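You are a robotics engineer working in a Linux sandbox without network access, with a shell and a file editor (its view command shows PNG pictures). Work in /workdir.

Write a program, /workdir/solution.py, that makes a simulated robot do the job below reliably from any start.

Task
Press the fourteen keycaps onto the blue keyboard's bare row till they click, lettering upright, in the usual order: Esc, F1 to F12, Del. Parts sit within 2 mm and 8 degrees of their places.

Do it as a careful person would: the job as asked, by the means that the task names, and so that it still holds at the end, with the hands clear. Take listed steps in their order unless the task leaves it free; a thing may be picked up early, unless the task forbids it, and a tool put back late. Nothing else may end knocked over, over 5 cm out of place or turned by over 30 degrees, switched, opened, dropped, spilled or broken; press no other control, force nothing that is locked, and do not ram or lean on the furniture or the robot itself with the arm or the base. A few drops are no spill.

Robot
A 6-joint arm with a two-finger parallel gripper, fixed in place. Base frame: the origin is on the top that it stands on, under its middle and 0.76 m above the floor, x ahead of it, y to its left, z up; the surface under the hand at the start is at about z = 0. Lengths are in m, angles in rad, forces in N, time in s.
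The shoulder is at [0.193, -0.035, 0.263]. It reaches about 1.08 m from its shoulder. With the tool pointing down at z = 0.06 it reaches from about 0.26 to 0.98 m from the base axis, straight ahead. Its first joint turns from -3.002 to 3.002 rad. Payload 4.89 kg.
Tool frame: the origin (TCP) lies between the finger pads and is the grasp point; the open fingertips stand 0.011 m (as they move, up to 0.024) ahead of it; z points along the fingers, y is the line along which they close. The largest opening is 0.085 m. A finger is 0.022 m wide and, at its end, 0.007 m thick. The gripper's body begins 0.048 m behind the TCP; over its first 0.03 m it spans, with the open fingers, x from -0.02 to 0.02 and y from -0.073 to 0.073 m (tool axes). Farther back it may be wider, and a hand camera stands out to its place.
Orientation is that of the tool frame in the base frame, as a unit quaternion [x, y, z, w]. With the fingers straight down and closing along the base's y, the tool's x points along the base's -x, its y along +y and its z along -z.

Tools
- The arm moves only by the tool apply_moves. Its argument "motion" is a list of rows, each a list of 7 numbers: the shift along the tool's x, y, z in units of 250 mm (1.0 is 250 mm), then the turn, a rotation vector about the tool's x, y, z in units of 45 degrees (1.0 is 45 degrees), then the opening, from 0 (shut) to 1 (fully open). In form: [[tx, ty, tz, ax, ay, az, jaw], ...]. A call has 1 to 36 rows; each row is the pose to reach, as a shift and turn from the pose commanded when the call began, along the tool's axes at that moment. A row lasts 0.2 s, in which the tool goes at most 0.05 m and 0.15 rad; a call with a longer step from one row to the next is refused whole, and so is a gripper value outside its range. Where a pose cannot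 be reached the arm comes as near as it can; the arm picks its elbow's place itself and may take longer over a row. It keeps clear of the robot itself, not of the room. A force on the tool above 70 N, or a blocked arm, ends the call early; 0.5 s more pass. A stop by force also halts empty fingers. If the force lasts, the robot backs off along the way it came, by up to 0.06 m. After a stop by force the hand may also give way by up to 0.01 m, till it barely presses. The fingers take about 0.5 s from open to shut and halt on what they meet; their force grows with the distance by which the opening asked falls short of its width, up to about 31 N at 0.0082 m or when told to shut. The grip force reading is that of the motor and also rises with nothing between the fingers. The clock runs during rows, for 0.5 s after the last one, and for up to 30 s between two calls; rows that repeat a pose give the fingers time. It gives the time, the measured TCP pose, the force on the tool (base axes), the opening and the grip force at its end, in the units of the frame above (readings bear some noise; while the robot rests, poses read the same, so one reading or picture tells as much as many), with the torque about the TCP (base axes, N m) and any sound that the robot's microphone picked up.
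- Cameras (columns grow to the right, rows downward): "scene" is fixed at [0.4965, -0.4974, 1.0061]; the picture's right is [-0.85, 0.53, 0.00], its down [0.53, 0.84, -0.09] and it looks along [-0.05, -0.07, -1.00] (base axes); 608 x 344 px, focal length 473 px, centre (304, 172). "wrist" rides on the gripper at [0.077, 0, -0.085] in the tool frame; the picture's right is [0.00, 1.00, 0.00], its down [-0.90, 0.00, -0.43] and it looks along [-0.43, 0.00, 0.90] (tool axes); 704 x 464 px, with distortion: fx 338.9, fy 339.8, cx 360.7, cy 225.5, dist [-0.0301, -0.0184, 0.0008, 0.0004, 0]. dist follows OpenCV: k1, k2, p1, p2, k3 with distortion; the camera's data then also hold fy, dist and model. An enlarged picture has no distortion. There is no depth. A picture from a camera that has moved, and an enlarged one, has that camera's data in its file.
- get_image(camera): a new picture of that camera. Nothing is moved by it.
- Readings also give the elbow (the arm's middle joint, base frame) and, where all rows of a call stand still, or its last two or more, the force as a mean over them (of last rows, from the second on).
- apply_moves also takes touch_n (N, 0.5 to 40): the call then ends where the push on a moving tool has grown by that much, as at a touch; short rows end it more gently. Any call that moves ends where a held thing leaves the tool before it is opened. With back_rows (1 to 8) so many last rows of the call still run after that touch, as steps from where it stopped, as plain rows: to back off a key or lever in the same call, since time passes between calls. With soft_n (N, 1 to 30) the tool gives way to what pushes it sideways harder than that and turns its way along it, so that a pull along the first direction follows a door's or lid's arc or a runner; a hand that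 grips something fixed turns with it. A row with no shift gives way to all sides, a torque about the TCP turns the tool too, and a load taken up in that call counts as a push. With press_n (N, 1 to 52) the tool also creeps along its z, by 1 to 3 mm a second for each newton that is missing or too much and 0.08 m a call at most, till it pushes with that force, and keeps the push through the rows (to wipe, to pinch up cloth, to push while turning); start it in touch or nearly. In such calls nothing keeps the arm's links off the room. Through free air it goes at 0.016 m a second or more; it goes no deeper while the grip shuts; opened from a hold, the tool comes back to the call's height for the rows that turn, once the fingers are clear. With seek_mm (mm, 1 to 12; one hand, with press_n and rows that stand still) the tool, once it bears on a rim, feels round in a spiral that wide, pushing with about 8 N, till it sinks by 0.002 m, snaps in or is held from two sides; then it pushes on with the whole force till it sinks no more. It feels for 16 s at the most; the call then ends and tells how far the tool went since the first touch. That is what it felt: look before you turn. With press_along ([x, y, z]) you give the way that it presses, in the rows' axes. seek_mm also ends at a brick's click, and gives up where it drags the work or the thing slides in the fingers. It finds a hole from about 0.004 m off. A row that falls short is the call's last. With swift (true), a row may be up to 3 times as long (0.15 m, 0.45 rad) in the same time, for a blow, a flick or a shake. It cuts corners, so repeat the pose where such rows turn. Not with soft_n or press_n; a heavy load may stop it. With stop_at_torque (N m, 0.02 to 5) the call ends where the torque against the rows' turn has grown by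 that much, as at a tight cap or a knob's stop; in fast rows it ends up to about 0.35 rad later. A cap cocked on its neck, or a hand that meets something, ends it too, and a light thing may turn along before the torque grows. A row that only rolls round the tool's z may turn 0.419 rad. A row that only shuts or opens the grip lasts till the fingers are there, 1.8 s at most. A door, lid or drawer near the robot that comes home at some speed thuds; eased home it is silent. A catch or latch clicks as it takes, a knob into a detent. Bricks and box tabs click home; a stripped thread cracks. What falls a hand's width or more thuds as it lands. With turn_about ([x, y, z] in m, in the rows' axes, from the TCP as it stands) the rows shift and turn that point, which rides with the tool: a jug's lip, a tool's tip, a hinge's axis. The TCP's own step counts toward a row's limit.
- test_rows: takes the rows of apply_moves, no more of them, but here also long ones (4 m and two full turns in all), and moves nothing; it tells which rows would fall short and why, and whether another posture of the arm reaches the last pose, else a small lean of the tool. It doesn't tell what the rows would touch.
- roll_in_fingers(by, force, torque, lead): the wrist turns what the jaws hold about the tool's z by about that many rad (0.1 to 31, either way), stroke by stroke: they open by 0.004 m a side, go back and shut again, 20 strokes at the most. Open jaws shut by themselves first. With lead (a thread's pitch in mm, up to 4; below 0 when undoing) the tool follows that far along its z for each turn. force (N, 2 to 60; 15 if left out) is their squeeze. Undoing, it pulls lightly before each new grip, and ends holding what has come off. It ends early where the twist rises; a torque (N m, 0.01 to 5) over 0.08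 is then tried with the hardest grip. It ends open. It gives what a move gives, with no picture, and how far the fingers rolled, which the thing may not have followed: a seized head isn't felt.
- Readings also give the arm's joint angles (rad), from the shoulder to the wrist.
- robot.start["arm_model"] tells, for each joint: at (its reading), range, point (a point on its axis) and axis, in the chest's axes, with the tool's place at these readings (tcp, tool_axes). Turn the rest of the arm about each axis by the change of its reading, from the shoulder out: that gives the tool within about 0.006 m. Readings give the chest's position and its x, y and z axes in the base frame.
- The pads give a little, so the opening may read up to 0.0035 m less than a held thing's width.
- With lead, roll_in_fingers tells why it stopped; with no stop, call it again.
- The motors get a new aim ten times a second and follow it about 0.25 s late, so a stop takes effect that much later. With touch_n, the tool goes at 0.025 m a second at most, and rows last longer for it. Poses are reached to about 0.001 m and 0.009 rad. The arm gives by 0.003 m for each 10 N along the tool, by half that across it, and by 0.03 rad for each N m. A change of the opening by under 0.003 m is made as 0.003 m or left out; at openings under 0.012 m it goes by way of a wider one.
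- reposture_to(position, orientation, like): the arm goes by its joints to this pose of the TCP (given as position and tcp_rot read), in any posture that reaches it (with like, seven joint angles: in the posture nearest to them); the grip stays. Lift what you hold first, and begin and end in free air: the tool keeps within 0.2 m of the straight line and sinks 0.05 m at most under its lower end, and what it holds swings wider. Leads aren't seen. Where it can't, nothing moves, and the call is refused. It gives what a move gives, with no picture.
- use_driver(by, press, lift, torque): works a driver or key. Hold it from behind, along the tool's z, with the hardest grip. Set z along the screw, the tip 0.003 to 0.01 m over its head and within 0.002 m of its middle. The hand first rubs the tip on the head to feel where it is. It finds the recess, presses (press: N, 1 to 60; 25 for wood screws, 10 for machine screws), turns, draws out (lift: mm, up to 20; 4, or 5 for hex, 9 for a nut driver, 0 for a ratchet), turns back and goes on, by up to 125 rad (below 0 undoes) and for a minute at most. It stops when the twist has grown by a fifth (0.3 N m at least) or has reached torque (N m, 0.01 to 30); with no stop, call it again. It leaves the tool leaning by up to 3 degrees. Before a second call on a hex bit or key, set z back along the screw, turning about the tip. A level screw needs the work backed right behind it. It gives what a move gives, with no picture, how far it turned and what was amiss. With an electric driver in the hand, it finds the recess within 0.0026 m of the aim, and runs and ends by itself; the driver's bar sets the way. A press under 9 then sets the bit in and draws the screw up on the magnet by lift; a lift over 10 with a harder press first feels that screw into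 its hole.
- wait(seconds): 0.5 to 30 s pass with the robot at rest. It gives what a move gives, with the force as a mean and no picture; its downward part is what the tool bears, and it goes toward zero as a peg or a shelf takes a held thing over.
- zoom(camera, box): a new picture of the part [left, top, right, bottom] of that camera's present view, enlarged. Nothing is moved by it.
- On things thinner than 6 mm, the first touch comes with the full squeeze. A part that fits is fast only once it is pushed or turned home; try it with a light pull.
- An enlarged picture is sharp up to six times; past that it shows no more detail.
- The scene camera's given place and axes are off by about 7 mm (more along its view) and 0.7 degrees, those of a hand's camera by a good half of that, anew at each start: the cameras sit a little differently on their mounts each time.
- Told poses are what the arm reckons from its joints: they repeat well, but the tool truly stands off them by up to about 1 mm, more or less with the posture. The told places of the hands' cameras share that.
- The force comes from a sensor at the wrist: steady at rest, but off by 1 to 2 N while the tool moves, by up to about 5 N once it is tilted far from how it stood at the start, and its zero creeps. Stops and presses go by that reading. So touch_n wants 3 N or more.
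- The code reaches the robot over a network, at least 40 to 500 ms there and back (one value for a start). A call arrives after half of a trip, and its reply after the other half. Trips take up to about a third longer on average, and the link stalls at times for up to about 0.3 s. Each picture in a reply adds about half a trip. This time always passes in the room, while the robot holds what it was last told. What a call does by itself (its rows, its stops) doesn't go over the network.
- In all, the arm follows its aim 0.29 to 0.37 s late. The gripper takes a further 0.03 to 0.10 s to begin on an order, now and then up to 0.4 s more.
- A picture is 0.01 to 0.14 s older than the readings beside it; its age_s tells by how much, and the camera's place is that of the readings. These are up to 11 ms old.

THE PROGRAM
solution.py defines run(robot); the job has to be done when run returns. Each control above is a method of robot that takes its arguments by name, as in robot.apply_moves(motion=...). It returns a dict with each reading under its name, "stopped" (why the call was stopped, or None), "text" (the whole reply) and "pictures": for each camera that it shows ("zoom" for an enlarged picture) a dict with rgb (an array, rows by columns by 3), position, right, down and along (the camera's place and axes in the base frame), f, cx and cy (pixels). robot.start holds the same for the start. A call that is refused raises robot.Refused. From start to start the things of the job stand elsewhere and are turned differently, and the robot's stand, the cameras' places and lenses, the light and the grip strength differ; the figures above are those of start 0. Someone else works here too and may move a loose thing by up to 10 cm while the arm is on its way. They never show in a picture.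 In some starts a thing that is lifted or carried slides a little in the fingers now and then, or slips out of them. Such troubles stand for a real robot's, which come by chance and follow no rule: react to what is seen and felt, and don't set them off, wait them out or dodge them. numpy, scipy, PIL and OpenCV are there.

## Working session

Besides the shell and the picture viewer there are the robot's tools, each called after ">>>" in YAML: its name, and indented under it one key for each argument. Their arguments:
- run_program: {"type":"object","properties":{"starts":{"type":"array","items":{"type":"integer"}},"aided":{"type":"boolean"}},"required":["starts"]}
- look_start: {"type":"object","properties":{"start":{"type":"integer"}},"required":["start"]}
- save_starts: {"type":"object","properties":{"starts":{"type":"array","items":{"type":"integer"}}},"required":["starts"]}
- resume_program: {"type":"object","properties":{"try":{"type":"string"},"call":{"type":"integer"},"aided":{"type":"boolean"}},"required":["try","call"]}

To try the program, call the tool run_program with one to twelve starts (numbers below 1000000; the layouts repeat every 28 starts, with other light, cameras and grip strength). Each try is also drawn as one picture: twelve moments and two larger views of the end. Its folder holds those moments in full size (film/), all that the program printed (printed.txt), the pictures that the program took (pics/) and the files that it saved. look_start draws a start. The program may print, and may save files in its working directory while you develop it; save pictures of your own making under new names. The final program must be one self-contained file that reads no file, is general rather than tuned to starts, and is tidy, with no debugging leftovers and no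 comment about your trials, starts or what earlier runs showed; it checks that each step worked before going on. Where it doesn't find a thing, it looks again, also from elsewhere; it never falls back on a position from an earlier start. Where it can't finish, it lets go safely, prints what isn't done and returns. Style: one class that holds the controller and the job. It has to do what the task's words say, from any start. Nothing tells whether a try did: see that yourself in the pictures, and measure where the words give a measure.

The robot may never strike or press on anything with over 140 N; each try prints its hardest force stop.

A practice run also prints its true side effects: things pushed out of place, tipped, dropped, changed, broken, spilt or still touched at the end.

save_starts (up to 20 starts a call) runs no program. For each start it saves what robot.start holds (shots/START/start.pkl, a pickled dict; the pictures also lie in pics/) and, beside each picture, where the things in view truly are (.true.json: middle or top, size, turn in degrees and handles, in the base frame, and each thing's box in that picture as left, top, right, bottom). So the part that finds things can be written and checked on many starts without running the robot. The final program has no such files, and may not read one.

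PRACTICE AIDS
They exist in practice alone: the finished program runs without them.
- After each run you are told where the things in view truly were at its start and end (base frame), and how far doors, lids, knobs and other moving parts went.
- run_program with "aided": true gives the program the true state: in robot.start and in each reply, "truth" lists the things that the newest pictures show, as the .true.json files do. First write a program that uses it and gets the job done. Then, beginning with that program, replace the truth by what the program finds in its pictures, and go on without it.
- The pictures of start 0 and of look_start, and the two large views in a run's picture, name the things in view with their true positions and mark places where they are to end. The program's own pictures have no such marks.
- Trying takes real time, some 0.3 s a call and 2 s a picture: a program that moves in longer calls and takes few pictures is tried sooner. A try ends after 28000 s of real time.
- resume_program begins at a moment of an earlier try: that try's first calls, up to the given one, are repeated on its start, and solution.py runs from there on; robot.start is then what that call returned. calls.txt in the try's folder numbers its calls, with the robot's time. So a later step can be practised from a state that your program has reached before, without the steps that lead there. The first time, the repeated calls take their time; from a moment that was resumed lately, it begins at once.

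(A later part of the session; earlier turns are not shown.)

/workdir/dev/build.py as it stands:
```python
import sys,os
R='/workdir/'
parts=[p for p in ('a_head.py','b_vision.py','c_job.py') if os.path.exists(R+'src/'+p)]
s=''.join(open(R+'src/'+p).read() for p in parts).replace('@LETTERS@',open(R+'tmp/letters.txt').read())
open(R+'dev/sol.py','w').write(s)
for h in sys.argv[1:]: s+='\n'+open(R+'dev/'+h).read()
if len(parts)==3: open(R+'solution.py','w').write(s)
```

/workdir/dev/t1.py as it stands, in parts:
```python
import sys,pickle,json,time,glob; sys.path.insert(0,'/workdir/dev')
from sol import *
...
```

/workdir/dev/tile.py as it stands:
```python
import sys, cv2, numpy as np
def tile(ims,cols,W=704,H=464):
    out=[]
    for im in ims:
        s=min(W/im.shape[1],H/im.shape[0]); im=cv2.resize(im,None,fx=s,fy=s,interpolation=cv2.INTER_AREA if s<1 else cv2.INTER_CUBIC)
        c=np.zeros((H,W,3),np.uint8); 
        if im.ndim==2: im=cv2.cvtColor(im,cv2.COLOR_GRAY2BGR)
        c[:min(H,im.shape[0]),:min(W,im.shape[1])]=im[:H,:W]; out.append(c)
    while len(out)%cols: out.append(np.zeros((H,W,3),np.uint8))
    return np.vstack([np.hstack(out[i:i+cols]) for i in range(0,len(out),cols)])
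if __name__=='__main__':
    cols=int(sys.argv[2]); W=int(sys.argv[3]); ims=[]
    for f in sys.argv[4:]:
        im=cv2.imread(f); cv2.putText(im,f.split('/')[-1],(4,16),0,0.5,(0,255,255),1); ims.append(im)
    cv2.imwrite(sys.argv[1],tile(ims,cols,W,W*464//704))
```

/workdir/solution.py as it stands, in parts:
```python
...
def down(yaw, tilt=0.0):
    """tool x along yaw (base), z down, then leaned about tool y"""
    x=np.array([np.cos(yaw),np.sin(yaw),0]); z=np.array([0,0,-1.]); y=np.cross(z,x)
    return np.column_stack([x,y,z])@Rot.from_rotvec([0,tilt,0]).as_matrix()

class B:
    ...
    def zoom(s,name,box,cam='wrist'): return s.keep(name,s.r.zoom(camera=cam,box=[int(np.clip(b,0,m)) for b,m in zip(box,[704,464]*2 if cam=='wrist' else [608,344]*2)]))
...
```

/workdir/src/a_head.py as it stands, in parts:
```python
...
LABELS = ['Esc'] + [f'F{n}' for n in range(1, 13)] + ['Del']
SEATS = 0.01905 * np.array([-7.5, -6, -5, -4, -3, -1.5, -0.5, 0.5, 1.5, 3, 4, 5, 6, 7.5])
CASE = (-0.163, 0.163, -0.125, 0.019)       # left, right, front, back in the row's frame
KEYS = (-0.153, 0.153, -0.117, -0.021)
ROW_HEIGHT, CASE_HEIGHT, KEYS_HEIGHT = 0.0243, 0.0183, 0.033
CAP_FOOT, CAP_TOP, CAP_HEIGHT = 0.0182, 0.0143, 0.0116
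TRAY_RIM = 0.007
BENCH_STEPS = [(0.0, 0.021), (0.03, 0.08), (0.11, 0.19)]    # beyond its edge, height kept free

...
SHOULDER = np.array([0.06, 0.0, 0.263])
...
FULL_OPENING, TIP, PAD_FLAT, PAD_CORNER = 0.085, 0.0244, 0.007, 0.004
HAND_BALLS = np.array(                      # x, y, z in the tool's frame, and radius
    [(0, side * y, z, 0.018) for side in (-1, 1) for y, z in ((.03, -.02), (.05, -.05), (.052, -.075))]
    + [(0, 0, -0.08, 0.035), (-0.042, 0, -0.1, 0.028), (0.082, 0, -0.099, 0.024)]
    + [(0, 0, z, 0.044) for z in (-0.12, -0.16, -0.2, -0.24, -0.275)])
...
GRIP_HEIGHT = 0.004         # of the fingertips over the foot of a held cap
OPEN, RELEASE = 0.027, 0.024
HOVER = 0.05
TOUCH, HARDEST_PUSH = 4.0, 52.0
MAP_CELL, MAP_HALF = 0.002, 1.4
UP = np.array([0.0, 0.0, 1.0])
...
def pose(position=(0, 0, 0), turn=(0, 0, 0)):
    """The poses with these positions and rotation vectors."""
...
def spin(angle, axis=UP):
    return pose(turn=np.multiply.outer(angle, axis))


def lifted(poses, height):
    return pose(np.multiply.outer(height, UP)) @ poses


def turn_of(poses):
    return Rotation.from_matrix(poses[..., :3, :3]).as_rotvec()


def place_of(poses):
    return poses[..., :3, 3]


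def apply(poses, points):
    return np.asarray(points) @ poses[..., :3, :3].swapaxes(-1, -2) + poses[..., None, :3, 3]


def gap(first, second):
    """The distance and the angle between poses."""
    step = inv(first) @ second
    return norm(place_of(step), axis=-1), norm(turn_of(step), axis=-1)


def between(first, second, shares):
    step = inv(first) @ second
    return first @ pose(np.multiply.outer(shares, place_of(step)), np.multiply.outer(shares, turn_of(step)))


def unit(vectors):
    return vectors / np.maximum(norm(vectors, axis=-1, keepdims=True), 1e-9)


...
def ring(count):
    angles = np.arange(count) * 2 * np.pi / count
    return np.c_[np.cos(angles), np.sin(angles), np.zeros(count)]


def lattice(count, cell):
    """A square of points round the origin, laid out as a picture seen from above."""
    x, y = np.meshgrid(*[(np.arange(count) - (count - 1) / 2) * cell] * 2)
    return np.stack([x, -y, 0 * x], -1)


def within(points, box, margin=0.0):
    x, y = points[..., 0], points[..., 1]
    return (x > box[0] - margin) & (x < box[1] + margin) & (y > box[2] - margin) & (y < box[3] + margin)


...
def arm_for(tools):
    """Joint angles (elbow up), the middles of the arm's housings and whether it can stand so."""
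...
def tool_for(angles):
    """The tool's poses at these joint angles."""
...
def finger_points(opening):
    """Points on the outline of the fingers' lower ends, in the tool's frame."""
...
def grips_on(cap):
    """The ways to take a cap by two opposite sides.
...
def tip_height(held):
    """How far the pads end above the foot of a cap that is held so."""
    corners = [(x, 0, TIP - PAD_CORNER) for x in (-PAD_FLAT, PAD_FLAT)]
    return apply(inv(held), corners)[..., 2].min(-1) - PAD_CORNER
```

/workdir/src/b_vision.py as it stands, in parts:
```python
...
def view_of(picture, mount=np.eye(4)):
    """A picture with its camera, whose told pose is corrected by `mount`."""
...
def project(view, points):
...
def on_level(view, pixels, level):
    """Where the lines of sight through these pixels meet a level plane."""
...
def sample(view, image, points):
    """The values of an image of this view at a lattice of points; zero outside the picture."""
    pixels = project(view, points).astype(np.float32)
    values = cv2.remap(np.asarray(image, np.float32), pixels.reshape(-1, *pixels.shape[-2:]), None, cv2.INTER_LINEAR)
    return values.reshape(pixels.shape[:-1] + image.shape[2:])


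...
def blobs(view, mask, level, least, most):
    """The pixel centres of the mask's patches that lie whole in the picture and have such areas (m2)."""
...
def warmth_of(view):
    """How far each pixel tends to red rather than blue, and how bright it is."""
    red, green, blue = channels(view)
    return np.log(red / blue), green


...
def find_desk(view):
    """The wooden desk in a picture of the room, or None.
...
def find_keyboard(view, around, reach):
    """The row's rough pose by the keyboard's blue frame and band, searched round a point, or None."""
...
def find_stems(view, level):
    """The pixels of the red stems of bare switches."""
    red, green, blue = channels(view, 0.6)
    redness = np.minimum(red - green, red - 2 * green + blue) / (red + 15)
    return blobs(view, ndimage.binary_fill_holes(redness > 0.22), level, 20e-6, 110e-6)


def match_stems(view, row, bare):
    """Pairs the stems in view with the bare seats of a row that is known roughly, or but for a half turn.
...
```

```bash
cd /workdir && cat > src/c_job.py <<'E'
# ---------------------------------------------------------------------------------- the job

class KeycapFitter:
    """Moves the arm, keeps what is known of the desk and fits the caps one by one.

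    A step that goes wrong raises RuntimeError; `fit` then gets the hand clear and starts over.
    """

    def __init__(self, robot):
        self.robot = robot
        self.clicked = False
        self.note(robot.start)
        self.aim = self.tool                    # the pose that the arm was last told
        self.opening = OPEN
        self.eye = inv(self.tool) @ view_of(robot.start['pictures']['wrist']).told
        self.mount = np.eye(4)                  # how the wrist camera sits off its told pose
        self.tones = None                       # warmth of grey and of wood, brightness of wood
        self.desk = self.bounds = self.rough_bounds = self.row = self.middle = None
        self.level = 0.0                        # of the desk's top
        self.wood = np.zeros((round(2 * MAP_HALF / MAP_CELL),) * 2, np.float32)   # votes for bare wood
        self.relief = None
        self.loose = {}                         # poses of the loose caps, by number
        self.strays = []                        # places of cap-like things that couldn't be read
        self.held = None                        # pose of the held cap in the tool's frame
        self.seated = set()

    # ------------------------------------------------------------------ moving

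    def note(self, reply):
        self.tool = pose(reply['position'], Rotation.from_quat(reply['tcp_rot']).as_rotvec())
        self.force = np.array(reply.get('mean force', reply['force']))
        self.width = reply['grip_width']
        self.clicked |= any(word in str(reply.get('heard')) for word in ('snap', 'click'))

    def move(self, poses, **options):
        """One call through these poses; tells whether it was stopped."""
        steps = inv(self.aim) @ np.array(poses)
        rows = np.c_[place_of(steps) / 0.25, turn_of(steps) / (np.pi / 4),
                     np.full(len(steps), self.opening / FULL_OPENING)]
        reply = self.robot.apply_moves(motion=rows.tolist(), **options)
        self.note(reply)
        self.aim = self.tool if reply['stopped'] else poses[-1]
        return bool(reply['stopped'])

    def line_to(self, goal, step, start=None):
        start = self.aim if start is None else start
        distance, angle = gap(start, goal)
        count = int(max(distance / step, angle / 0.08)) + 1
        return list(between(start, goal, np.arange(1, count + 1) / count))

    def set_opening(self, opening):
        self.opening = opening
        self.move([self.aim] * 3)

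    def settle(self):
        """In free air the arm stands near what it was told, which keeps that from drifting."""
        self.aim = self.tool if gap(self.aim, self.tool)[0] > 0.003 else between(self.aim, self.tool, 0.5)

    def rise(self, height):
        self.move(self.line_to(lifted(self.tool, height), 0.015) + [lifted(self.tool, height)])
        self.settle()

    def feel_down(self, goal, slow):
        """Comes down on `goal`, slowly for the last stretch, and tells whether it touched something."""
        above = lifted(goal, max(self.aim[2, 3] - goal[2, 3] - 0.012, slow))
        near = lifted(goal, slow)
        poses = self.line_to(above, 0.02) + self.line_to(near, 0.02, above) + self.line_to(goal, 0.0012, near)
        return self.move(poses, touch_n=TOUCH)

    def travel(self, goal):
        """Goes to a pose in free air, by a way that is clear."""
        for _ in range(3):
            poses = self.route(goal) + [goal]
            for first in range(0, len(poses), 20):
                if self.move(poses[first:first + 20]):
                    raise RuntimeError('a move was stopped')
            distance, angle = gap(self.tool, goal)
            self.settle()
            if distance < 0.004 and angle < 0.03:
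                return
        raise RuntimeError('the arm does not get to its goal')

    # ------------------------------------------------------------------ keeping clear

    def cell_of(self, points):
        cells = np.stack([MAP_HALF - points[..., 1], MAP_HALF + points[..., 0]]) / MAP_CELL
        return tuple(np.clip(cells.astype(int), 0, len(self.wood) - 1))

    def update_relief(self, without=None):
        """Maps how high things stand over the desk, leaving out one cap."""
        def stamp(frame, box, height):
            lines, columns = self.cell_of(apply(frame, [(box[x], box[y], 0) for x, y in ((0, 2), (1, 2), (1, 3), (0, 3))]))
            cv2.fillConvexPoly(self.relief, np.c_[columns, lines].astype(np.int32), height)

        self.relief = np.where(self.wood < 0, np.float32(TRAY_RIM), np.float32(0))
        first, last, wall, bench = self.bounds
        for beyond in ((first - 0.3, first), (last, last + 0.3)):
            stamp(self.desk, (*beyond, wall, bench), -0.001)
        for inset, height in BENCH_STEPS:
            stamp(self.desk, (first - 0.05, last + 0.05, bench + inset, bench + 0.25), height)
        for along in np.arange(first - 0.4, last + 0.4, 0.1):
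            stamp(self.desk, (along, along + 0.1, wall - 0.3, wall), 2.0)
        square = np.array([-0.5, 0.5, -0.5, 0.5])
        stamp(self.row, CASE, CASE_HEIGHT)
        for number in range(len(SEATS)):
            stamp(self.seat(number), square * 0.013, ROW_HEIGHT + (CAP_HEIGHT if number in self.seated else 0.003))
        stamp(self.row, KEYS, KEYS_HEIGHT)
        for number, cap in self.loose.items():
            if number != without:
                stamp(cap, square * CAP_FOOT, cap[2, 3] + CAP_HEIGHT - self.level)

    def height_over(self, points, least=-1.0):
        return points[..., 2] - self.level - np.maximum(self.relief[self.cell_of(points)], least)

    def can_stand(self, tools, margin=0.008):
        """Whether the arm reaches these poses with its wrist and the hand's body clear of things."""
        _, housings, possible = arm_for(tools)
        middles = np.concatenate([apply(tools[possible], HAND_BALLS[:, :3]), housings[possible]], -2)
        radii = np.r_[HAND_BALLS[:, 3], [0.048] * housings.shape[-2]] + margin
        shell = np.vstack([ring(10), unit(ring(6) - UP), -UP])
        heights = self.height_over(middles[..., None, :] + radii[:, None, None] * shell, TRAY_RIM)
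        possible[possible] = (heights > 0).all((-2, -1))
        return possible

    def finger_room(self, tools, opening):
        return self.height_over(apply(tools, finger_points(opening))).min(-1)

    def effort(self, tools):
        """What it costs to get to these poses and to work there with the arm stretched."""
        angles = arm_for(tools)[0]
        turning = norm(angles - arm_for(self.aim)[0], axis=-1)
        return 0.1 * turning + 3 * np.maximum(0.55 - angles[..., 2], 0)

    def leg(self, start, goal):
        """The poses of a clear way between two poses, straight if it can be, or None."""
        shares = np.linspace(0, 1, 241)[:, None]
        ends = np.array([start, goal])
        first, last = arm_for(ends)[0]
        line = place_of(start) + shares * (place_of(goal) - place_of(start))
        inner = np.minimum(shares, 1 - shares)[:, 0]
        room = min(0.008, self.finger_room(ends, OPEN).min() - 0.001)
        judged = slice(None) if self.can_stand(ends, 0.002).all() else inner > 0.1
        for arch, axes in itertools.product((0, 0.015, 0.05, 0.12), (slice(0, 3), slice(2, 3))):
            poses = tool_for(first + shares * (last - first))
            poses[:, axes, 3] = line[:, axes]
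            poses[:, 2, 3] += arch * np.minimum(6 * inner, 1)
            turning = abs(np.diff(arm_for(poses)[0], axis=0)).max(1)
            if (turning.max() < 0.15 and self.can_stand(poses[judged], 0.002).all()
                    and self.finger_room(poses, OPEN).min() > room):
                distance, angle = gap(poses[:-1], poses[1:])
                rows = np.r_[0, np.cumsum(np.max([distance / 0.03, angle / 0.095, turning / 0.15], 0))]
                marks = np.linspace(0, rows[-1], int(rows[-1]) + 2)[1:-1]
                return list(poses[np.searchsorted(rows, marks)]) + [goal]
        return None

    def route(self, goal):
        direct = self.leg(self.aim, goal)
        if direct:
            return direct
        stops = np.concatenate([self.viewpoints(self.middle, distance) for distance in (0.25, 0.35, 0.45)])
        detour = self.effort(stops) + 0.1 * norm(arm_for(stops)[0] - arm_for(goal)[0], axis=-1)
        for stop in stops[np.argsort(detour)[:60:2]]:
            there = self.leg(self.aim, stop)
            onward = there and self.leg(stop, goal)
            if onward:
                return there + onward
        raise RuntimeError('there is no clear way')

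    def viewpoints(self, target, distance, slant=0.75):
        """Poses from which the wrist camera sees a point from above, clear of the fingers."""
        leans = pose(turn=np.vstack([0 * UP, 0.3 * ring(8), 0.6 * ring(10)]))
        tools = (leans[:, None] @ spin(np.arange(16) * np.pi / 8) @ spin(np.pi, (0, 1, 0))).reshape(-1, 4, 4)
        sight = self.eye[:3, :3] @ unit(np.array([0, -0.15, 1]))
        tools[:, :3, 3] = target - tools[:, :3, :3] @ (place_of(self.eye) + distance * sight)
        along = apply(inv(self.desk) @ tools, HAND_BALLS[:, :3])[..., 0]
        inside = ((along > self.bounds[0] + 0.1) & (along < self.bounds[1] - 0.1)).all(1)
        tools = tools[inside & (tools[:, 2, :3] @ sight < -np.cos(slant))]
        return tools[self.can_stand(tools, 0.04) & (self.finger_room(tools, FULL_OPENING) > 0.02)]

    def look_at(self, target, distance=0.27):
        """Takes a picture of a point from a handy side."""
        for slant in (0.65, 0.85, 1.05):
            tools = np.concatenate([self.viewpoints(target, distance * share, slant) for share in (1, 1.2)])
            if len(tools):
                rays = target - place_of(tools @ self.eye)
                cost = self.effort(tools) + 0.8 * (1 + unit(rays)[:, 2]) + 2 * norm(rays, axis=1)
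                self.travel(tools[cost.argmin()])
                return self.picture()
        return None

    # ------------------------------------------------------------------ finding things

    def picture(self):
        return view_of(self.robot.get_image(camera='wrist')['pictures']['wrist'], self.mount)

    def close_up(self, view, point):
        """An enlarged picture round a point that `view`, the present one, shows."""
        size = np.array([118, 92])
        corner = np.clip(project(view, [point])[0] - size / 2, 0, np.array(view.image.shape[1::-1]) - size)
        box = [int(value) for value in (*corner, *(corner + size))]
        return view_of(self.robot.zoom(camera='wrist', box=box)['pictures']['zoom'], self.mount)

    def seat(self, number):
        return self.row @ pose((SEATS[number], 0, 0))

    def bare(self):
        return [number for number in range(len(SEATS)) if number not in self.seated]

    def find_work(self):
        """Finds the desk and the keyboard roughly; if they are hidden, the arm draws back."""
        for _ in range(4):
            view = view_of(self.robot.get_image(camera='scene')['pictures']['scene'])
            found = find_desk(view)
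            if found:
                self.desk, bounds, ends_seen = found
                self.middle = apply(self.desk, [(bounds[:2].mean(), bounds[2:].mean(), 0)])[0]
                self.row = find_keyboard(view, self.middle + UP * ROW_HEIGHT, 0.5)
            if self.row is not None:
                self.middle = apply(self.row, [(0, (CASE[2] + CASE[3]) / 2, -ROW_HEIGHT)])[0]
                assumed = apply(inv(self.desk), [self.middle])[0, 0] + np.array([-0.4, 0.4])
                self.rough_bounds = np.r_[np.where(ends_seen, bounds[:2], assumed), bounds[2:]]
                self.bounds = self.rough_bounds.copy()
                self.update_relief()
                return
            back = tool_for(arm_for(self.aim)[0] + (0, -0.15, 0, -0.15, 0, 0))
            self.move(self.line_to(back, 0.03))
        raise RuntimeError('the keyboard was not found')

    def find_row(self):
        """Looks the keyboard up and gives the view, the numbers of the bare seats in it and their pixels."""
        for offset in np.vstack([0 * UP, 0.12 * ring(4)]):
            view = self.look_at(self.middle + offset, 0.3)
            row = view and find_keyboard(view, self.middle + UP * ROW_HEIGHT, 0.16)
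            if row is not None:
                row, numbers, pixels = match_stems(view, row, self.bare())
                if len(numbers) > 0.7 * len(self.bare()):
                    self.row = row
                    return view, numbers, pixels
        raise RuntimeError('the bare row was not found')

    def fit_row(self, sightings, calibrate):
        """Fits the row's pose to the stems as seen, and with `calibrate` the camera's mount as well."""
        def poses_of(values):
            return self.mount @ pose(values[:3], values[3:6]), self.row @ pose(values[6:9], values[9] * UP)

        def misses(values):
            mount, row = poses_of(values)
            parts = [values / slack]
            for view, numbers, pixels in sightings:
                view.pose = view.told @ mount
                stems = apply(row, np.outer(SEATS[numbers], (1, 0, 0)) + STEM_MIDDLE * UP)
                parts.append((project(view, stems) - pixels).ravel() / 0.6)
            return np.concatenate(parts)

        free = 1 if calibrate else 1e-3
        slack = np.r_[free * np.array([0.006] * 3 + [0.015] * 3), 0.05, 0.05, free * 0.05, 0.05]
        self.mount, self.row = poses_of(least_squares(misses, np.zeros(10), x_scale=slack, loss='soft_l1').x)
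        self.level = self.row[2, 3] - ROW_HEIGHT
        self.middle = apply(self.row, [(0, (CASE[2] + CASE[3]) / 2, -ROW_HEIGHT)])[0]
        self.update_relief()

    def calibrate(self):
        """Views the bare row from five sides, which tells both its pose and how the camera sits."""
        sightings, used = [self.find_row()], [self.tool]
        self.fit_row(sightings, calibrate=True)
        for _ in range(7):
            tools = np.concatenate([self.viewpoints(place_of(self.row), distance, 0.62) for distance in (0.22, 0.27)])
            if len(sightings) == 5 or len(tools) == 0:
                break
            lean = np.min([norm((tools @ self.eye - other @ self.eye)[:, :3, 2], axis=1) for other in used], 0)
            turn = np.min([gap(other, tools)[1] for other in used], 0)
            self.travel(tools[np.argmax(lean + 0.4 * turn - 0.5 * self.effort(tools))])
            used.append(self.tool)
            view = self.picture()
            _, numbers, pixels = match_stems(view, self.row, self.bare())
            if len(numbers) >= 10:
                sightings.append((view, numbers, pixels))
                self.fit_row(sightings, calibrate=True)
        if len(sightings) < 3:
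            raise RuntimeError('the camera could not be calibrated')
        views = [view for view, _, _ in sightings]
        self.learn_tones(views)
        for view in views:
            self.map_desk(view)

    def learn_tones(self, views):
        """Learns what the grey keys and the wood round the keyboard look like in this light."""
        points = lattice(100, 0.005)
        keys, around = within(points, KEYS, -0.005), within(points, CASE, 0.08) & ~within(points, CASE, 0.02)
        tones = np.array([sample(view, np.dstack(warmth_of(view)), apply(self.row, points)) for view in views])
        keys, around = (tones[:, part][tones[:, part, 1] > 0] for part in (keys, around))
        grey = np.median(keys[:, 0])
        wood = around[around[:, 0] > (grey + np.quantile(around[:, 0], 0.85)) / 2]
        self.tones = (grey, *np.median(wood, 0))

    def woodiness(self, view):
        """Per pixel: 0 for grey things and 1 for wood, and the brightness against that of wood."""
        warmth, brightness = warmth_of(view)
        grey, wood, wood_brightness = self.tones
        return (warmth - grey) / (wood - grey), brightness / wood_brightness

    def map_desk(self, view):
        """Notes where a picture shows bare wood or something grey, and trims the desk's sides to that."""
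        woodiness, _ = self.woodiness(view)
        votes = (woodiness > 0.68) * 1.5 - (woodiness < 0.17)
        votes[FINGER_LINE:] = 0
        points = lattice(len(self.wood), MAP_CELL)
        lines, columns = self.cell_of(place_of(view.pose) + [(-0.4, 0.4, 0), (0.4, -0.4, 0)])
        window = slice(*lines), slice(*columns)
        self.wood[window] += sample(view, votes, points[window] + self.level * UP)
        wood = points[ndimage.binary_opening(self.wood > 0, iterations=2)][::7]
        wood = wood[within(apply(inv(self.desk), wood), self.rough_bounds, 0.05)]
        if len(wood):
            extent = np.quantile(apply(inv(self.desk), wood)[:, :2], [0.001, 0.999], axis=0).T.ravel()
            self.bounds[1:] = np.where(abs(extent - self.rough_bounds) < 0.05, extent, self.rough_bounds)[1:]
        self.update_relief()

    def cap_places(self, view):
        """Where a picture shows something of a cap's colour and size on the desk."""
        woodiness, brightness = self.woodiness(view)
        cream = (woodiness > 0.08) & (woodiness < 0.62) & (brightness > 0.75)
        cream = ndimage.binary_opening(ndimage.binary_fill_holes(ndimage.binary_closing(cream)), iterations=2)
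        level = self.level + 0.008
        places = on_level(view, blobs(view, cream, level, 90e-6, 900e-6), level)
        near = norm(places - place_of(view.pose), axis=1) < 0.45
        return places[near & within(apply(inv(self.desk), places), self.bounds, 0.01)]

    def read(self, view, place):
        """Reads the loose cap whose middle lies near a place, level or tilted; None if there is none."""
        close = self.close_up(view, place)
        foot = pose(place - UP * CAP_HEIGHT / 2)
        reading = read_cap(close, foot)
        if reading.score < SURE:
            tilts = pose(turn=np.vstack([0 * UP, 0.45 * ring(6)]))
            tilted = max((read_cap(close, foot @ tilt, slack=(0.5, 0.5)) for tilt in tilts), key=lambda one: one.score)
            reading = tilted if tilted.score > reading.score + 0.01 else reading
        return reading if reading.score > LEGIBLE else None

    def register(self, reading):
        """Files a reading of a loose cap, in place of any other cap that was thought to lie there."""
        self.loose = {number: cap for number, cap in self.loose.items() if gap(cap, reading.pose)[0] > 0.012}
        if reading.number not in self.seated:
            self.loose[reading.number] = reading.pose

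    def survey(self, wanted, near):
        """Looks the desk over, outward from a point, till the wanted caps are found."""
        spots = apply(self.desk, lattice(65, 0.04).reshape(-1, 3) + self.level * UP)
        spots = spots[within(apply(inv(self.desk), spots), self.bounds, -0.01)]
        spots = spots[np.argsort(norm(spots - near, axis=1))]
        self.strays, done = [], [place_of(self.seat(number)) for number in self.seated]
        while len(spots) and not wanted <= set(self.loose):
            target, spots = spots[0], spots[1:]
            view = self.look_at(target)
            if view is None:
                continue
            self.map_desk(view)
            for place in self.cap_places(view):
                if all(norm((place - other)[:2]) > 0.014 for other in done):
                    reading = self.read(view, place)
                    if reading:
                        self.register(reading)
                        done.append(place_of(reading.pose))
                    else:
                        self.strays.append(place)
            self.update_relief()
            shown = within(project(view, spots), (40, view.image.shape[1] - 40, 40, FINGER_LINE - 20))
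            spots = spots[~(shown & (norm(spots - place_of(view.pose), axis=1) < 0.42))]

    # ------------------------------------------------------------------ handling a cap

    def seating_cost(self, number, held):
        """What it costs to seat a cap that is held so: infinite unless the fingers fit across the row."""
        tools = self.seat(number) @ inv(held)
        fits = (abs(held[..., 1, 1]) > 0.97) & (abs(tip_height(held) - GRIP_HEIGHT - 0.0005) < 0.003)
        for poses in (tools, self.sighting_pose(tools, held)):
            fits[fits] = self.can_stand(poses[fits], 0.003)
        return np.where(fits, 3 * np.maximum(0.55 - arm_for(tools)[0][:, 2], 0), np.inf)

    def sighting_pose(self, tools, held):
        """Over a seat, drawn back so that the camera sees the stem past the held cap."""
        ray = unit(place_of(held) - place_of(self.eye))
        past = np.einsum('...ij,...j->...i', tools[..., :3, :3], np.cross((0, 1, 0), ray))
        back = unit(past * (-1, -1, 0))
        height = 0.027
        shift = np.maximum(0.017 + height * past[..., 2:], 0) / np.maximum(norm(past[..., :2], axis=-1, keepdims=True), 0.5)
        return pose(height * UP + shift * back) @ tools

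    def choose_grip(self, number, failed):
        """The best grip on a loose cap; one that can go straight to the seat is preferred."""
        self.update_relief(without=number)
        grips = grips_on(self.loose[number])
        cost = grips.cost + self.effort(grips.tool) + np.minimum(self.seating_cost(number, grips.held), 3.5)
        for opening in np.unique(grips.opening):
            these = grips.opening == opening
            blocked = np.maximum(0.0005 - self.finger_room(grips.tool[these], opening + 0.002), 0)
            cost[these] += np.where(blocked > 0, 4 + 300 * np.minimum(blocked, 0.1), 0)
        for tool in failed:
            cost += 5 * (gap(tool, grips.tool)[0] < 0.04) * (abs(grips.tool[:, :3, 1] @ tool[:3, 1]) > 0.98)
        cost[~(self.can_stand(grips.tool, 0.005) & self.can_stand(lifted(grips.tool, HOVER), 0.005))] = np.inf
        best = cost.argmin()
        if cost[best] > 30:
            raise RuntimeError('there is no room or reach to grip it')
        return SimpleNamespace(tool=grips.tool[best], held=grips.held[best], opening=grips.opening[best])

    def pick(self, number, failed):
        """Takes a loose cap, after a fresh look at it from just above."""
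        looked = False
        for _ in range(5):
            grip = self.choose_grip(number, failed)
            self.opening = grip.opening
            distance, angle = gap(self.aim, lifted(grip.tool, HOVER))
            if looked and distance < 0.012 and angle < 0.2:
                break
            self.travel(lifted(grip.tool, HOVER))
            middle = apply(self.loose.pop(number), [UP * CAP_HEIGHT / 2])[0]
            reading = self.read(self.picture(), middle)
            if reading:
                self.register(reading)
            if number not in self.loose:
                raise RuntimeError('it no longer lies where it was seen')
            looked = True
        failed.append(grip.tool)
        if self.feel_down(grip.tool, 0.007) and self.tool[2, 3] > grip.tool[2, 3] + 0.004:
            raise RuntimeError('the fingers met something on the way down')
        self.set_opening(0.0)
        if not self.gripping():
            raise RuntimeError('the fingers did not shut on it')
        failed.pop()
        self.held = grip.held
        del self.loose[number]
        self.rise(HOVER)
        self.measure_held(number, self.picture())

    def gripping(self):
        return 0.012 < self.width < 0.021

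    def measure_held(self, number, view):
        """Checks that the cap is in the fingers and sees how it sits there now."""
        if not self.gripping():
            raise RuntimeError('it slipped out of the fingers')
        cap = self.tool @ self.held
        close = self.close_up(view, apply(cap, [UP * CAP_HEIGHT])[0])
        slack = np.where(abs(self.held[1, :2]) > 0.7, 0.1, 0.02)
        reading = read_cap(close, cap, slack, turns=1)
        if reading.number != number or reading.score < LEGIBLE:
            raise RuntimeError('it cannot be read in the fingers')
        self.held = inv(self.tool) @ reading.pose

    def set_down(self, number):
        """Sets the held cap on a free spot, turned so that it can be taken for seating from there."""
        self.update_relief()
        window = round(0.066 / MAP_CELL)
        ground = np.where(self.wood == 0, np.float32(1), self.relief)
        brush = np.ones((window, window), np.uint8)
        even = (cv2.dilate(ground, brush) == cv2.erode(ground, brush)) & (ground >= 0) & (ground < 0.01)
        spots = lattice(101, 0.025).reshape(-1, 3)
        spots = spots[even[self.cell_of(spots)] & (abs(norm(spots - SHOULDER * (1, 1, 0), axis=1) - 0.6) < 0.27)]
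        spots[:, 2] = self.level + np.minimum(self.relief[self.cell_of(spots)], TRAY_FLOOR)
        way = norm(spots - place_of(self.tool), axis=1) + norm(spots - place_of(self.seat(number)), axis=1)
        caps = (pose(spots[np.argsort(way)[:120:3]])[:, None] @ spin(np.arange(16) * np.pi / 8)).reshape(-1, 4, 4)
        helds = grips_on(np.eye(4))
        onward = helds.cost + self.seating_cost(number, helds.held)
        tools = caps @ inv(self.held)
        cost = np.full(len(caps), 20.0)
        for index in np.argsort(onward)[:4]:
            again = caps @ helds.tool[index]
            fine = self.can_stand(again)
            cost[fine] = np.minimum(cost, onward[index] + self.effort(again))[fine]
        cost += self.effort(tools) + 2 * norm(place_of(caps) - place_of(self.tool), axis=1)
        cost[~(self.can_stand(tools, 0.004) & self.can_stand(lifted(tools, HOVER), 0.004))] = np.inf
        if not np.isfinite(cost).any():
            raise RuntimeError('there is no free spot to set it down')
        tool = tools[cost.argmin()]
        self.travel(lifted(tool, HOVER))
        self.let_down(number, tool)

    def let_down(self, number, tool):
        """Lowers the held cap till it stands, and lets go of it."""
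        self.feel_down(lifted(tool, -0.004), 0.009)
        if self.gripping():
            self.loose[number] = self.tool @ self.held
        self.held = None
        self.set_opening(OPEN)
        self.rise(HOVER)

    def locate_seat(self, number, view):
        """The seat's pose by its stem as it shows now, or None if the keyboard is not where it was."""
        level = self.row[2, 3] + STEM_MIDDLE
        stems = apply(inv(self.row), on_level(view, find_stems(view, level), level))
        offsets = stems[:, None, :2] - np.outer(SEATS, (1, 0))
        mine = norm(offsets[:, number], axis=1)
        if not len(stems) or mine.min() > 0.005:
            return None
        if (within(stems, CASE) & (norm(offsets[:, self.bare()], axis=2).min(1) > 0.007)).sum() > 1:
            return None
        return self.seat(number) @ pose((*offsets[mine.argmin(), number], 0))

    def press(self, goal):
        """Lowers the hand to `goal` and pushes in small steps till the cap clicks or clearly cannot."""
        idle = self.force
        self.clicked = False
        self.feel_down(lifted(goal, -0.002), 0.0085)
        for _ in range(30):
            load = self.force - idle
            on_stem = load[2] > 12 and self.tool[2, 3] > goal[2, 3] + 0.0033
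            if self.clicked or on_stem or load[2] > HARDEST_PUSH or self.tool[2, 3] < goal[2, 3] - 0.005:
                break
            self.move([pose((*(0.0001 * load[:2]), -0.0016)) @ self.aim] * 2)
        self.move(self.line_to(self.tool, 0.01) + [self.tool])

    def insert(self, number):
        """Presses the held cap onto its switch; False if it is not held in a way that allows that."""
        for _ in range(5):
            if not np.isfinite(self.seating_cost(number, self.held[None])[0]):
                return False
            self.travel(self.sighting_pose(self.seat(number) @ inv(self.held), self.held))
            view = self.picture()
            self.measure_held(number, view)
            seat = self.locate_seat(number, view)
            if seat is None:
                self.fit_row([self.find_row()], calibrate=False)
            elif np.isfinite(self.seating_cost(number, self.held[None])[0]):
                self.press(seat @ inv(self.held))
                if self.clicked:
                    self.held = None
                    self.set_opening(RELEASE)
                    self.rise(0.03)
                    return True
                self.rise(0.03)
        raise RuntimeError('it does not click onto its switch')

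    def sits_right(self, number, view):
        """Whether a picture shows this cap on its own seat, upright and level."""
        seat = self.seat(number)
        reading = read_cap(self.close_up(view, place_of(seat) + UP * CAP_HEIGHT), seat, turns=4)
        distance, angle = gap(seat, reading.pose)
        return reading.number == number and reading.score > LEGIBLE and distance < 0.005 and angle < 0.14

    def recover(self, number):
        """Gets the hand clear after a mishap, with any cap in it set down."""
        if self.held is None or not self.gripping():
            self.held = None
            self.set_opening(OPEN)
        self.rise(np.clip(HOVER - self.finger_room(self.tool, OPEN), 0.005, HOVER))
        if self.held is not None:
            self.set_down(number)

    def fit(self, number):
        """Fits one cap, with as many fresh starts as its mishaps call for."""
        failed, near = [], self.middle
        for _ in range(8):
            try:
                self.survey({number}, near)
                if number not in self.loose:
                    print(f'{LABELS[number]}: not found')
                    return
                near = place_of(self.loose[number])
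                self.pick(number, failed)
                if not self.insert(number):
                    self.set_down(number)
                    continue
                self.seated.add(number)
                self.update_relief()
                if not self.sits_right(number, self.picture()):
                    print(f'{LABELS[number]}: does not look right')
                return
            except RuntimeError as trouble:
                print(f'{LABELS[number]}: {trouble}')
                if self.held is not None:
                    near = place_of(self.tool)
                self.recover(number)

    def run(self):
        try:
            self.find_work()
            self.calibrate()
            self.survey(set(range(len(LABELS))), self.middle)
            for number in range(len(LABELS)):
                self.fit(number)
        except (RuntimeError, self.robot.Refused) as trouble:
            print(f'Stopped: {trouble}')
        self.rise(0.08)
        missing = [LABELS[number] for number in self.bare()]
        print('Not fitted: ' + ', '.join(missing) if missing else 'All fourteen caps clicked into place.')


def run(robot):
    KeycapFitter(robot).run()
E
python3 - <<'E'
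s=open('/workdir/src/a_head.py').read()
s=s.replace("TRAY_RIM = 0.007\n","STEM_MIDDLE = 0.0006                        # of what shows red, over the row's level\nTRAY_FLOOR, TRAY_RIM = 0.004, 0.007\n")
s=s.replace("MAP_CELL, MAP_HALF","LEGIBLE, SURE = 0.85, 0.95   # scores of a reading\nFINGER_LINE = 270           # the fingers show below this line of the wrist camera's picture\nMAP_CELL, MAP_HALF")
open('/workdir/src/a_head.py','w').write(s)
E
cat > dev/hook.py <<'E'
# ---- development hook (not part of the final program)
import pickle, time as _t, sys as _sys, traceback as _tb, functools as _ft
np.set_printoptions(precision=2, suppress=True, linewidth=200)
_LOG = open('log.txt', 'w')
def _log(*a): print(*a, file=_LOG, flush=True)
class _Proxy:
    def __init__(s, r):
        s._r = r; s.start = r.start; s.Refused = r.Refused; s.n = 0; s.truth = r.start.get('truth'); s.t = 0; s.job = None
        if s.truth: pickle.dump(s.truth, open('truth.pkl', 'wb'))
    def __getattr__(s, name):
        def call(**k):
            rep = getattr(s._r, name)(**k); s.n += 1
            who = [f.name for f in _tb.extract_stack()[:-1] if f.name not in ('wrap', 'run', '<module>', 'move', 'call')][-3:]
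            if rep.get('truth') is not None: s.truth = rep['truth']
            if rep.get('pictures'):
                p = list(rep['pictures'].values())[0]; j = s.job
                pickle.dump(dict(pic={**p, 'rgb': cv2.imencode('.png', np.asarray(p['rgb']))[1]}, truth=rep.get('truth'), who=who, mount=j.mount, tones=j.tones, row=j.row, tool=j.tool, held=j.held, bounds=j.bounds, desk=j.desk), open(f'v{s.n:04d}_{name[:4]}.pkl', 'wb'))
                _log(f'#{s.n}', name, '/'.join(who))
            else:
                s.t = rep.get('time', s.t)
                _log(f'#{s.n} t{s.t:.0f}', '/'.join(who), len(k.get('motion', [])), np.array(rep['position']) * 1e3, 'F', rep.get('mean force', rep['force']), 'w', rep['grip_width'], rep['grip_force'], rep.get('heard') or '', (rep['stopped'] or '')[:110])
            return rep
        return call
def _mm(T): return f'{place_of(T)*1e3} {np.degrees(turn_of(T))}'
def _true_caps(j): return [(t, pose([*t['centre'][:2], t['foot_top_z'][0]]) @ spin(np.radians(t['yaw']))) for t in (j.robot.truth or []) if t['name'] == 'keycap']
def _err(j, T):
    c = _true_caps(j)
    if not c: return ''
    t, P = min(c, key=lambda x: gap(x[1], T)[0])
    return f"ERR {(place_of(T)-place_of(P))*1e3} {np.degrees(turn_of(inv(P)@T))} tilt {t['tilt']}"
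def _after(name):
    def deco(f):
        old = getattr(KeycapFitter, name)
        def wrap(s, *a, **k):
            r = old(s, *a, **k); f(s, r, *a, **k); return r
        setattr(KeycapFitter, name, wrap)
    return deco
@_after('read')
def _(s, r, view, place, *a, **k): _log('  read', place * 1e3, r and f'{LABELS[r.number]} {r.score:.3f} {_mm(r.pose)} {_err(s, r.pose)}')
@_after('measure_held')
def _(s, r, n, *a, **k):
    g = _G[0]; _log('  held', LABELS[n], f'{_last[0].score:.3f}', 'vs plan', _mm(inv(g.held) @ s.held), 'tip', round(tip_height(s.held) * 1e3, 1), _err(s, s.tool @ s.held))
_G = [None]; _last = [None]; _rc = read_cap
def read_cap(*a, **k): _last[0] = _rc(*a, **k); return _last[0]
@_after('choose_grip')
def _(s, g, n, *a, **k):
    _G[0] = g; _log('  grip', LABELS[n], 'lean', round(np.degrees(np.arcsin(g.tool[2, 0]))), 'open', round(g.opening * 1e3), 'direct', s.seating_cost(n, g.held[None]), 'room', round(float(s.finger_room(g.tool, g.opening)) * 1e3, 1), 'q', arm_for(g.tool)[0])
@_after('locate_seat')
def _(s, r, n, *a, **k): _log('  seat', LABELS[n], None if r is None else _mm(inv(s.seat(n)) @ r))
@_after('press')
def _(s, r, goal, *a, **k): _log('  pressed', s.clicked, (place_of(s.tool) - place_of(goal)) * 1e3)
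@_after('sits_right')
def _(s, r, n, *a, **k): _log('  sits', LABELS[n], r, f'{_last[0].score:.3f}', _mm(inv(s.seat(n)) @ _last[0].pose))
@_after('fit_row')
def _(s, r, sg, **k):
    kb = [t for t in (s.robot.truth or []) if 'keyboard' in t['name']]
    e = kb and _mm(inv(pose([*kb[0]['centre'][:2], kb[0]['foot_top_z'][0] + ROW_HEIGHT]) @ spin(np.radians(kb[0]['yaw'])) @ pose((0, .053, 0))) @ s.row)
    _log('  row', [len(x[1]) for x in sg], 'mount', _mm(s.mount), 'level', round(s.level * 1e3, 1), 'ERR', e)
@_after('survey')
def _(s, r, w, *a, **k):
    if len(w) > 1: _log('  survey', sorted(s.loose), 'strays', len(s.strays), 'tones', np.array(s.tones), 'bounds', s.bounds * 1e3, s.rough_bounds * 1e3)
_print = print
def print(*a, **k):
    if 'file' not in k: _log('!!', *a)
    _print(*a, **k)
def run(robot):
    p = _Proxy(robot); j = KeycapFitter(p); p.job = j; t0 = _t.process_time()
    try: j.run()
    finally:
        if j.relief is not None:
            cv2.imwrite('relief.png', np.dstack([np.clip(j.relief * 6000 + 20, 0, 255), (j.wood > 0) * 120, (j.wood < 0) * 80]).astype(np.uint8))
        print('calls', p.n, 'time', p.t, 'cpu', round(_t.process_time() - t0))
E
cat > dev/only_survey.py <<'E'
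KeycapFitter.fit = lambda s, n: None
E
python3 dev/build.py hook.py only_survey.py && python3 -c "import ast;ast.parse(open('solution.py').read())"
```

```text
(no output)
```

>>> run_program:
  starts: [2]
  aided: true

```text
start 2: the program ran to its end; ended at 64 s after 40 calls; force stops 0; side effects: none; picture: runs/013_start2/film.png
truly, at the start (base frame, m): blue keyboard middle [0.652, 0.291, -0.003], turned 43.0 degrees; keycap middle [0.361, 0.423, -0.014], turned -100.0 degrees; keycap middle [0.64, 0.536, -0.01], turned -82.0 degrees; keycap middle [0.314, 0.406, -0.014], turned -71.0 degrees; keycap middle [0.595, 0.504, -0.01], turned 28.0 degrees; keycap middle [0.767, 0.47, -0.014], turned 140.0 degrees; keycap middle [0.43, 0.502, -0.014], turned -30.0 degrees; keycap middle [0.657, 0.696, -0.014], turned 164.0 degrees; keycap middle [0.502, 0.593, -0.014], turned 150.0 degrees; keycap middle [0.374, 0.31, -0.01], turned 43.0 degrees; keycap middle [0.382, 0.469, -0.014], turned 68.0 degrees; keycap middle [0.461, 0.567, -0.014], turned 79.0 degrees; keycap middle [0.475, 0.41, -0.01], turned -98.0 degrees; keycap middle [0.561, 0.44, -0.01], turned 63.0 degrees; keycap middle [0.41, 0.351, -0.01], turned 165.0 degrees; drying tray middle [0.429, 0.35, -0.016], turned -134.0 degrees
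truly, at the end (base frame, m): blue keyboard middle [0.652, 0.291, -0.003], turned 43.0 degrees; keycap middle [0.361, 0.423, -0.014], turned -100.0 degrees; keycap middle [0.64, 0.536, -0.01], turned -82.0 degrees; keycap middle [0.314, 0.406, -0.014], turned -71.0 degrees; keycap middle [0.595, 0.504, -0.01], turned 28.0 degrees; keycap middle [0.767, 0.47, -0.014], turned 140.0 degrees; keycap middle [0.43, 0.502, -0.014], turned -30.0 degrees; keycap middle [0.657, 0.696, -0.014], turned 164.0 degrees; keycap middle [0.502, 0.593, -0.014], turned 150.0 degrees; keycap middle [0.374, 0.31, -0.01], turned 43.0 degrees; keycap middle [0.382, 0.469, -0.014], turned 68.0 degrees; keycap middle [0.461, 0.567, -0.014], turned 79.0 degrees; keycap middle [0.475, 0.41, -0.01], turned -98.0 degrees; keycap middle [0.561, 0.44, -0.01], turned 63.0 degrees; keycap middle [0.41, 0.351, -0.01], turned 165.0 degrees; warming plate middle [0.516, -0.078, 0.025], turned -135.0 degrees
Stopped: a move was stopped
Not fitted: Esc, F1, F2, F3, F4, F5, F6, F7, F8, F9, F10, F11, F12, Del
calls 40 time 63.4 cpu 11
```

```bash
cd /workdir && cut -c1-230 runs/013_start2/log.txt; cat runs/013_start2/calls.txt | tail -5
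```

```text
#1 get_image _run_module_as_main/_run_code/find_work
#2 t4 find_row/look_at/travel 12 [684.9 261.7 196.4] F [0.6, 0.6, -0.3] w 0.0272 0.1  
#3 get_image find_row/look_at/picture
  row [14] mount [ 0.03  0.04 -0.2 ] [ 0.04 -0.09  0.01] level -15.2 ERR [ 1.92 -2.25  4.78] [ 0.    0.   -0.73]
#4 t10 _run_code/calibrate/travel 20 [660.8 305.7 158.3] F [0.5, -0.3, -0.1] w 0.0272 0.1  
#5 t14 _run_code/calibrate/travel 14 [645.6 334.2 133.4] F [0.5, -0.1, -0.5] w 0.0272 0.0  
#6 get_image _run_code/calibrate/picture
  row [14, 14] mount [-0.08  0.24 -0.12] [ 0.55  0.08 -0.45] level -14.4 ERR [ 0.86 -0.04  5.59] [ 0.    0.   -0.17]
#7 t18 _run_code/calibrate/travel 18 [615.6 277.1 176.2] F [0.6, 0.3, 0.7] w 0.0272 0.0  
#8 get_image _run_code/calibrate/picture
  row [14, 14, 13] mount [-1.32 -3.26  5.62] [ 0.37  0.33 -1.02] level -20.6 ERR [ 0.05  1.43 -0.62] [0.   0.   0.42]
#9 t24 _run_code/calibrate/travel 20 [612.7 324.1 147.6] F [1.1, 0.6, 0.3] w 0.0272 0.0  
#10 t28 _run_code/calibrate/travel 15 [609.8 357.1 128. ] F [1.1, 0.3, -0.1] w 0.0272 0.0  
#11 get_image _run_code/calibrate/picture
  row [14, 14, 13, 10] mount [-2.13 -3.34  5.8 ] [ 0.36  0.53 -1.18] level -20.7 ERR [ 0.09  1.48 -0.75] [0.   0.   0.64]
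#12 t32 _run_code/calibrate/travel 14 [577.4 368.3 168.7] F [0.3, 0.4, -0.1] w 0.0272 0.0  
#13 get_image _run_code/calibrate/picture
  row [14, 14, 13, 10, 14] mount [-2.05 -3.34  5.67] [ 0.35  0.52 -1.2 ] level -20.7 ERR [ 0.1   1.47 -0.73] [0.   0.   0.65]
#14 t36 survey/look_at/travel 9 [652.6 255.6 145.8] F [0.5, 0.7, 0.8] w 0.0272 0.1  
#15 get_image survey/look_at/picture
#16 zoom survey/read/close_up
  read [868.6  546.01 -12.73] None
#17 zoom survey/read/close_up
  read [381.28 310.68 -12.73] F8 0.994 [373.81 308.26 -18.33] [ 0.   -0.01 43.38] ERR [-0.19 -1.74 -2.33] [-0.   -0.    0.38] tilt 0
#18 zoom survey/read/close_up
  read [765.09 470.18 -12.73] F4 0.996 [766.12 470.7  -18.94] [  0.     0.01 140.88] ERR [-0.88  0.7   1.06] [0.   0.   0.88] tilt 0
#19 zoom survey/read/close_up
  read [650.2  190.04 -12.73] None
#20 zoom survey/read/close_up
  read [742.77 221.72 -12.73] None
#21 t42 survey/look_at/travel 4 [708.  198.9 146. ] F [0.0, 0.4, 0.2] w 0.0272 0.1  
#22 get_image survey/look_at/picture
#23 zoom survey/read/close_up
  read [923.62 491.37 -12.73] None
#24 zoom survey/read/close_up
  read [798.09 165.56 -12.73] None
#25 zoom survey/read/close_up
  read [706.76 127.5  -12.73] None
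#26 t49 survey/look_at/travel 8 [604.2 356.1 145.6] F [1.0, -0.3, 0.4] w 0.0272 0.0  
#27 get_image survey/look_at/picture
#28 zoom survey/read/close_up
  read [408.51 349.39 -12.73] Del 0.997 [409.56 349.34 -18.61] [  0.    -0.   165.36] ERR [-0.44 -1.66 -2.61] [ 0.   -0.    0.36] tilt 0
#29 zoom survey/read/close_up
  read [473.82 409.23 -12.73] F11 0.996 [474.35 409.49 -19.19] [ -0.     0.   -97.77] ERR [-0.65 -0.51 -3.19] [-0.    0.    0.23] tilt 0
#30 zoom survey/read/close_up
  read [594.76 505.73 -12.73] F3 0.997 [595.28 505.63 -17.8 ] [ 0.  -0.  28.5] ERR [ 0.28  1.63 -1.8 ] [ 0.  -0.   0.5] tilt 0
#31 zoom survey/read/close_up
  read [639.44 537.95 -12.73] F1 0.995 [640.16 537.98 -18.28] [  0.01   0.   -82.15] ERR [ 0.16  1.98 -2.28] [ 0.01  0.01 -0.15] tilt 0
#32 zoom survey/read/close_up
  read [560.49 439.98 -12.73] F12 0.997 [561.31 439.69 -16.15] [-0.   -0.   63.45] ERR [ 0.31 -0.31 -0.15] [-0.   -0.    0.45] tilt 0
#33 zoom survey/read/close_up
  read [612.73 282.07 -12.73] None
#34 zoom survey/read/close_up
  read [680.73 349.63 -12.73] None
#35 t57 survey/look_at/travel 10 [715.6 129.  145.7] F [-0.1, 0.7, 0.2] w 0.0272 0.0  
#36 get_image survey/look_at/picture
#37 zoom survey/read/close_up
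  read [681.41  43.31 -12.73] None
#38 zoom survey/read/close_up
  read [777.17  75.83 -12.73] None
#39 t61 survey/look_at/travel 4 [726.1 128.8 147.8] F [0.0, 0.4, 0.3] w 0.0272 0.1  stopped in row 3: the arm was blocked (forearm on something outside); the commanded pose is now the measured o
!! Stopped: a move was stopped
#40 t63 _run_module_as_main/_run_code/rise 7 [726.9 127.5 228.1] F [0.6, -0.1, -0.6] w 0.0272 0.1  
!! Not fitted: Esc, F1, F2, F3, F4, F5, F6, F7, F8, F9, F10, F11, F12, Del
!! calls 40 time 63.4 cpu 11
36 57.2 s get_image
37 57.8 s zoom
38 58.9 s zoom
39 61.1 s apply_moves
40 63.4 s apply_moves
```

View /workdir/runs/013_start2/film.png

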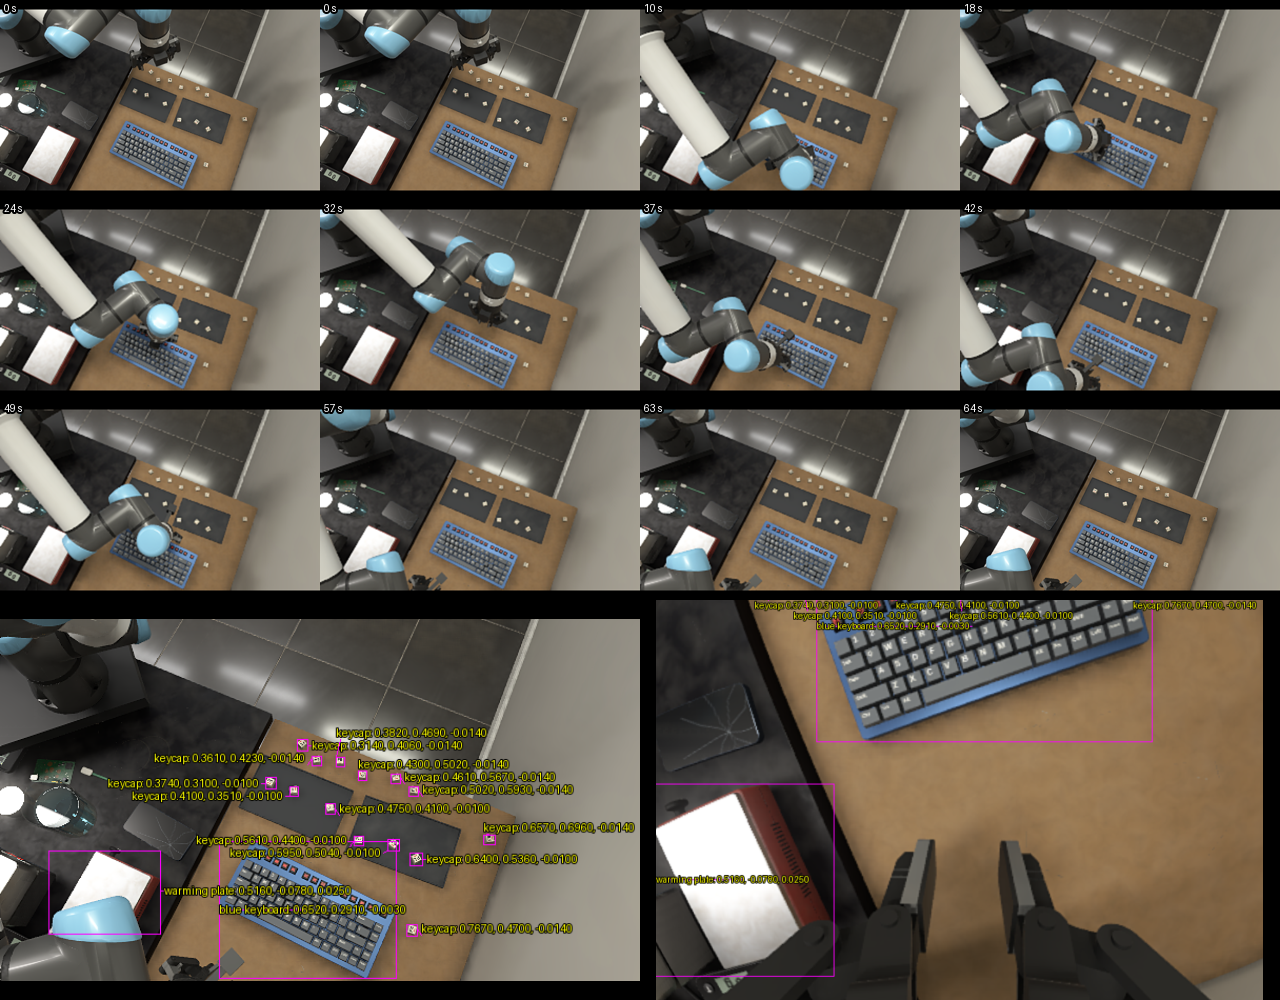

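```bash
cd /workdir && cat > dev/lib.py <<'E'
import sys,pickle,json,time,glob,os; sys.path.insert(0,'/workdir/dev')
from sol import *
from tile import tile
np.set_printoptions(precision=2,suppress=True,linewidth=190)
def ld(f,mount=None):
    d=pickle.load(open(f,'rb')); d['pic']['rgb']=cv2.imdecode(d['pic']['rgb'],-1); v=view_of(d['pic'],d['mount'] if mount is None else mount); v.d=d; v.name=f; return v
def bgr(v): return v.image[...,::-1].astype(np.uint8).copy()
def run_dir(n): return glob.glob(f'/workdir/runs/{int(n):03d}_*')[0]
def pic(n,c,**k): return ld(glob.glob(run_dir(n)+f'/v{int(c):04d}_*')[0],**k)
def mm(T): return f'{place_of(T)*1e3} {np.degrees(turn_of(T))}'
def label(im,t): cv2.putText(im,str(t),(4,18),0,.6,(0,255,255),2); return im
E
cat > dev/show.py <<'E'
from lib import *
n=sys.argv[1]; cols=int(sys.argv[2]); W=int(sys.argv[3])
cv2.imwrite('/workdir/tmp/a.png',tile([label(bgr(pic(n,c)),c) for c in sys.argv[4:]],cols,W,W*464//704))
E
python3 dev/show.py 13 3 620 3 6 8 11 13 15 22 27 36
```

```text
(no output)
```

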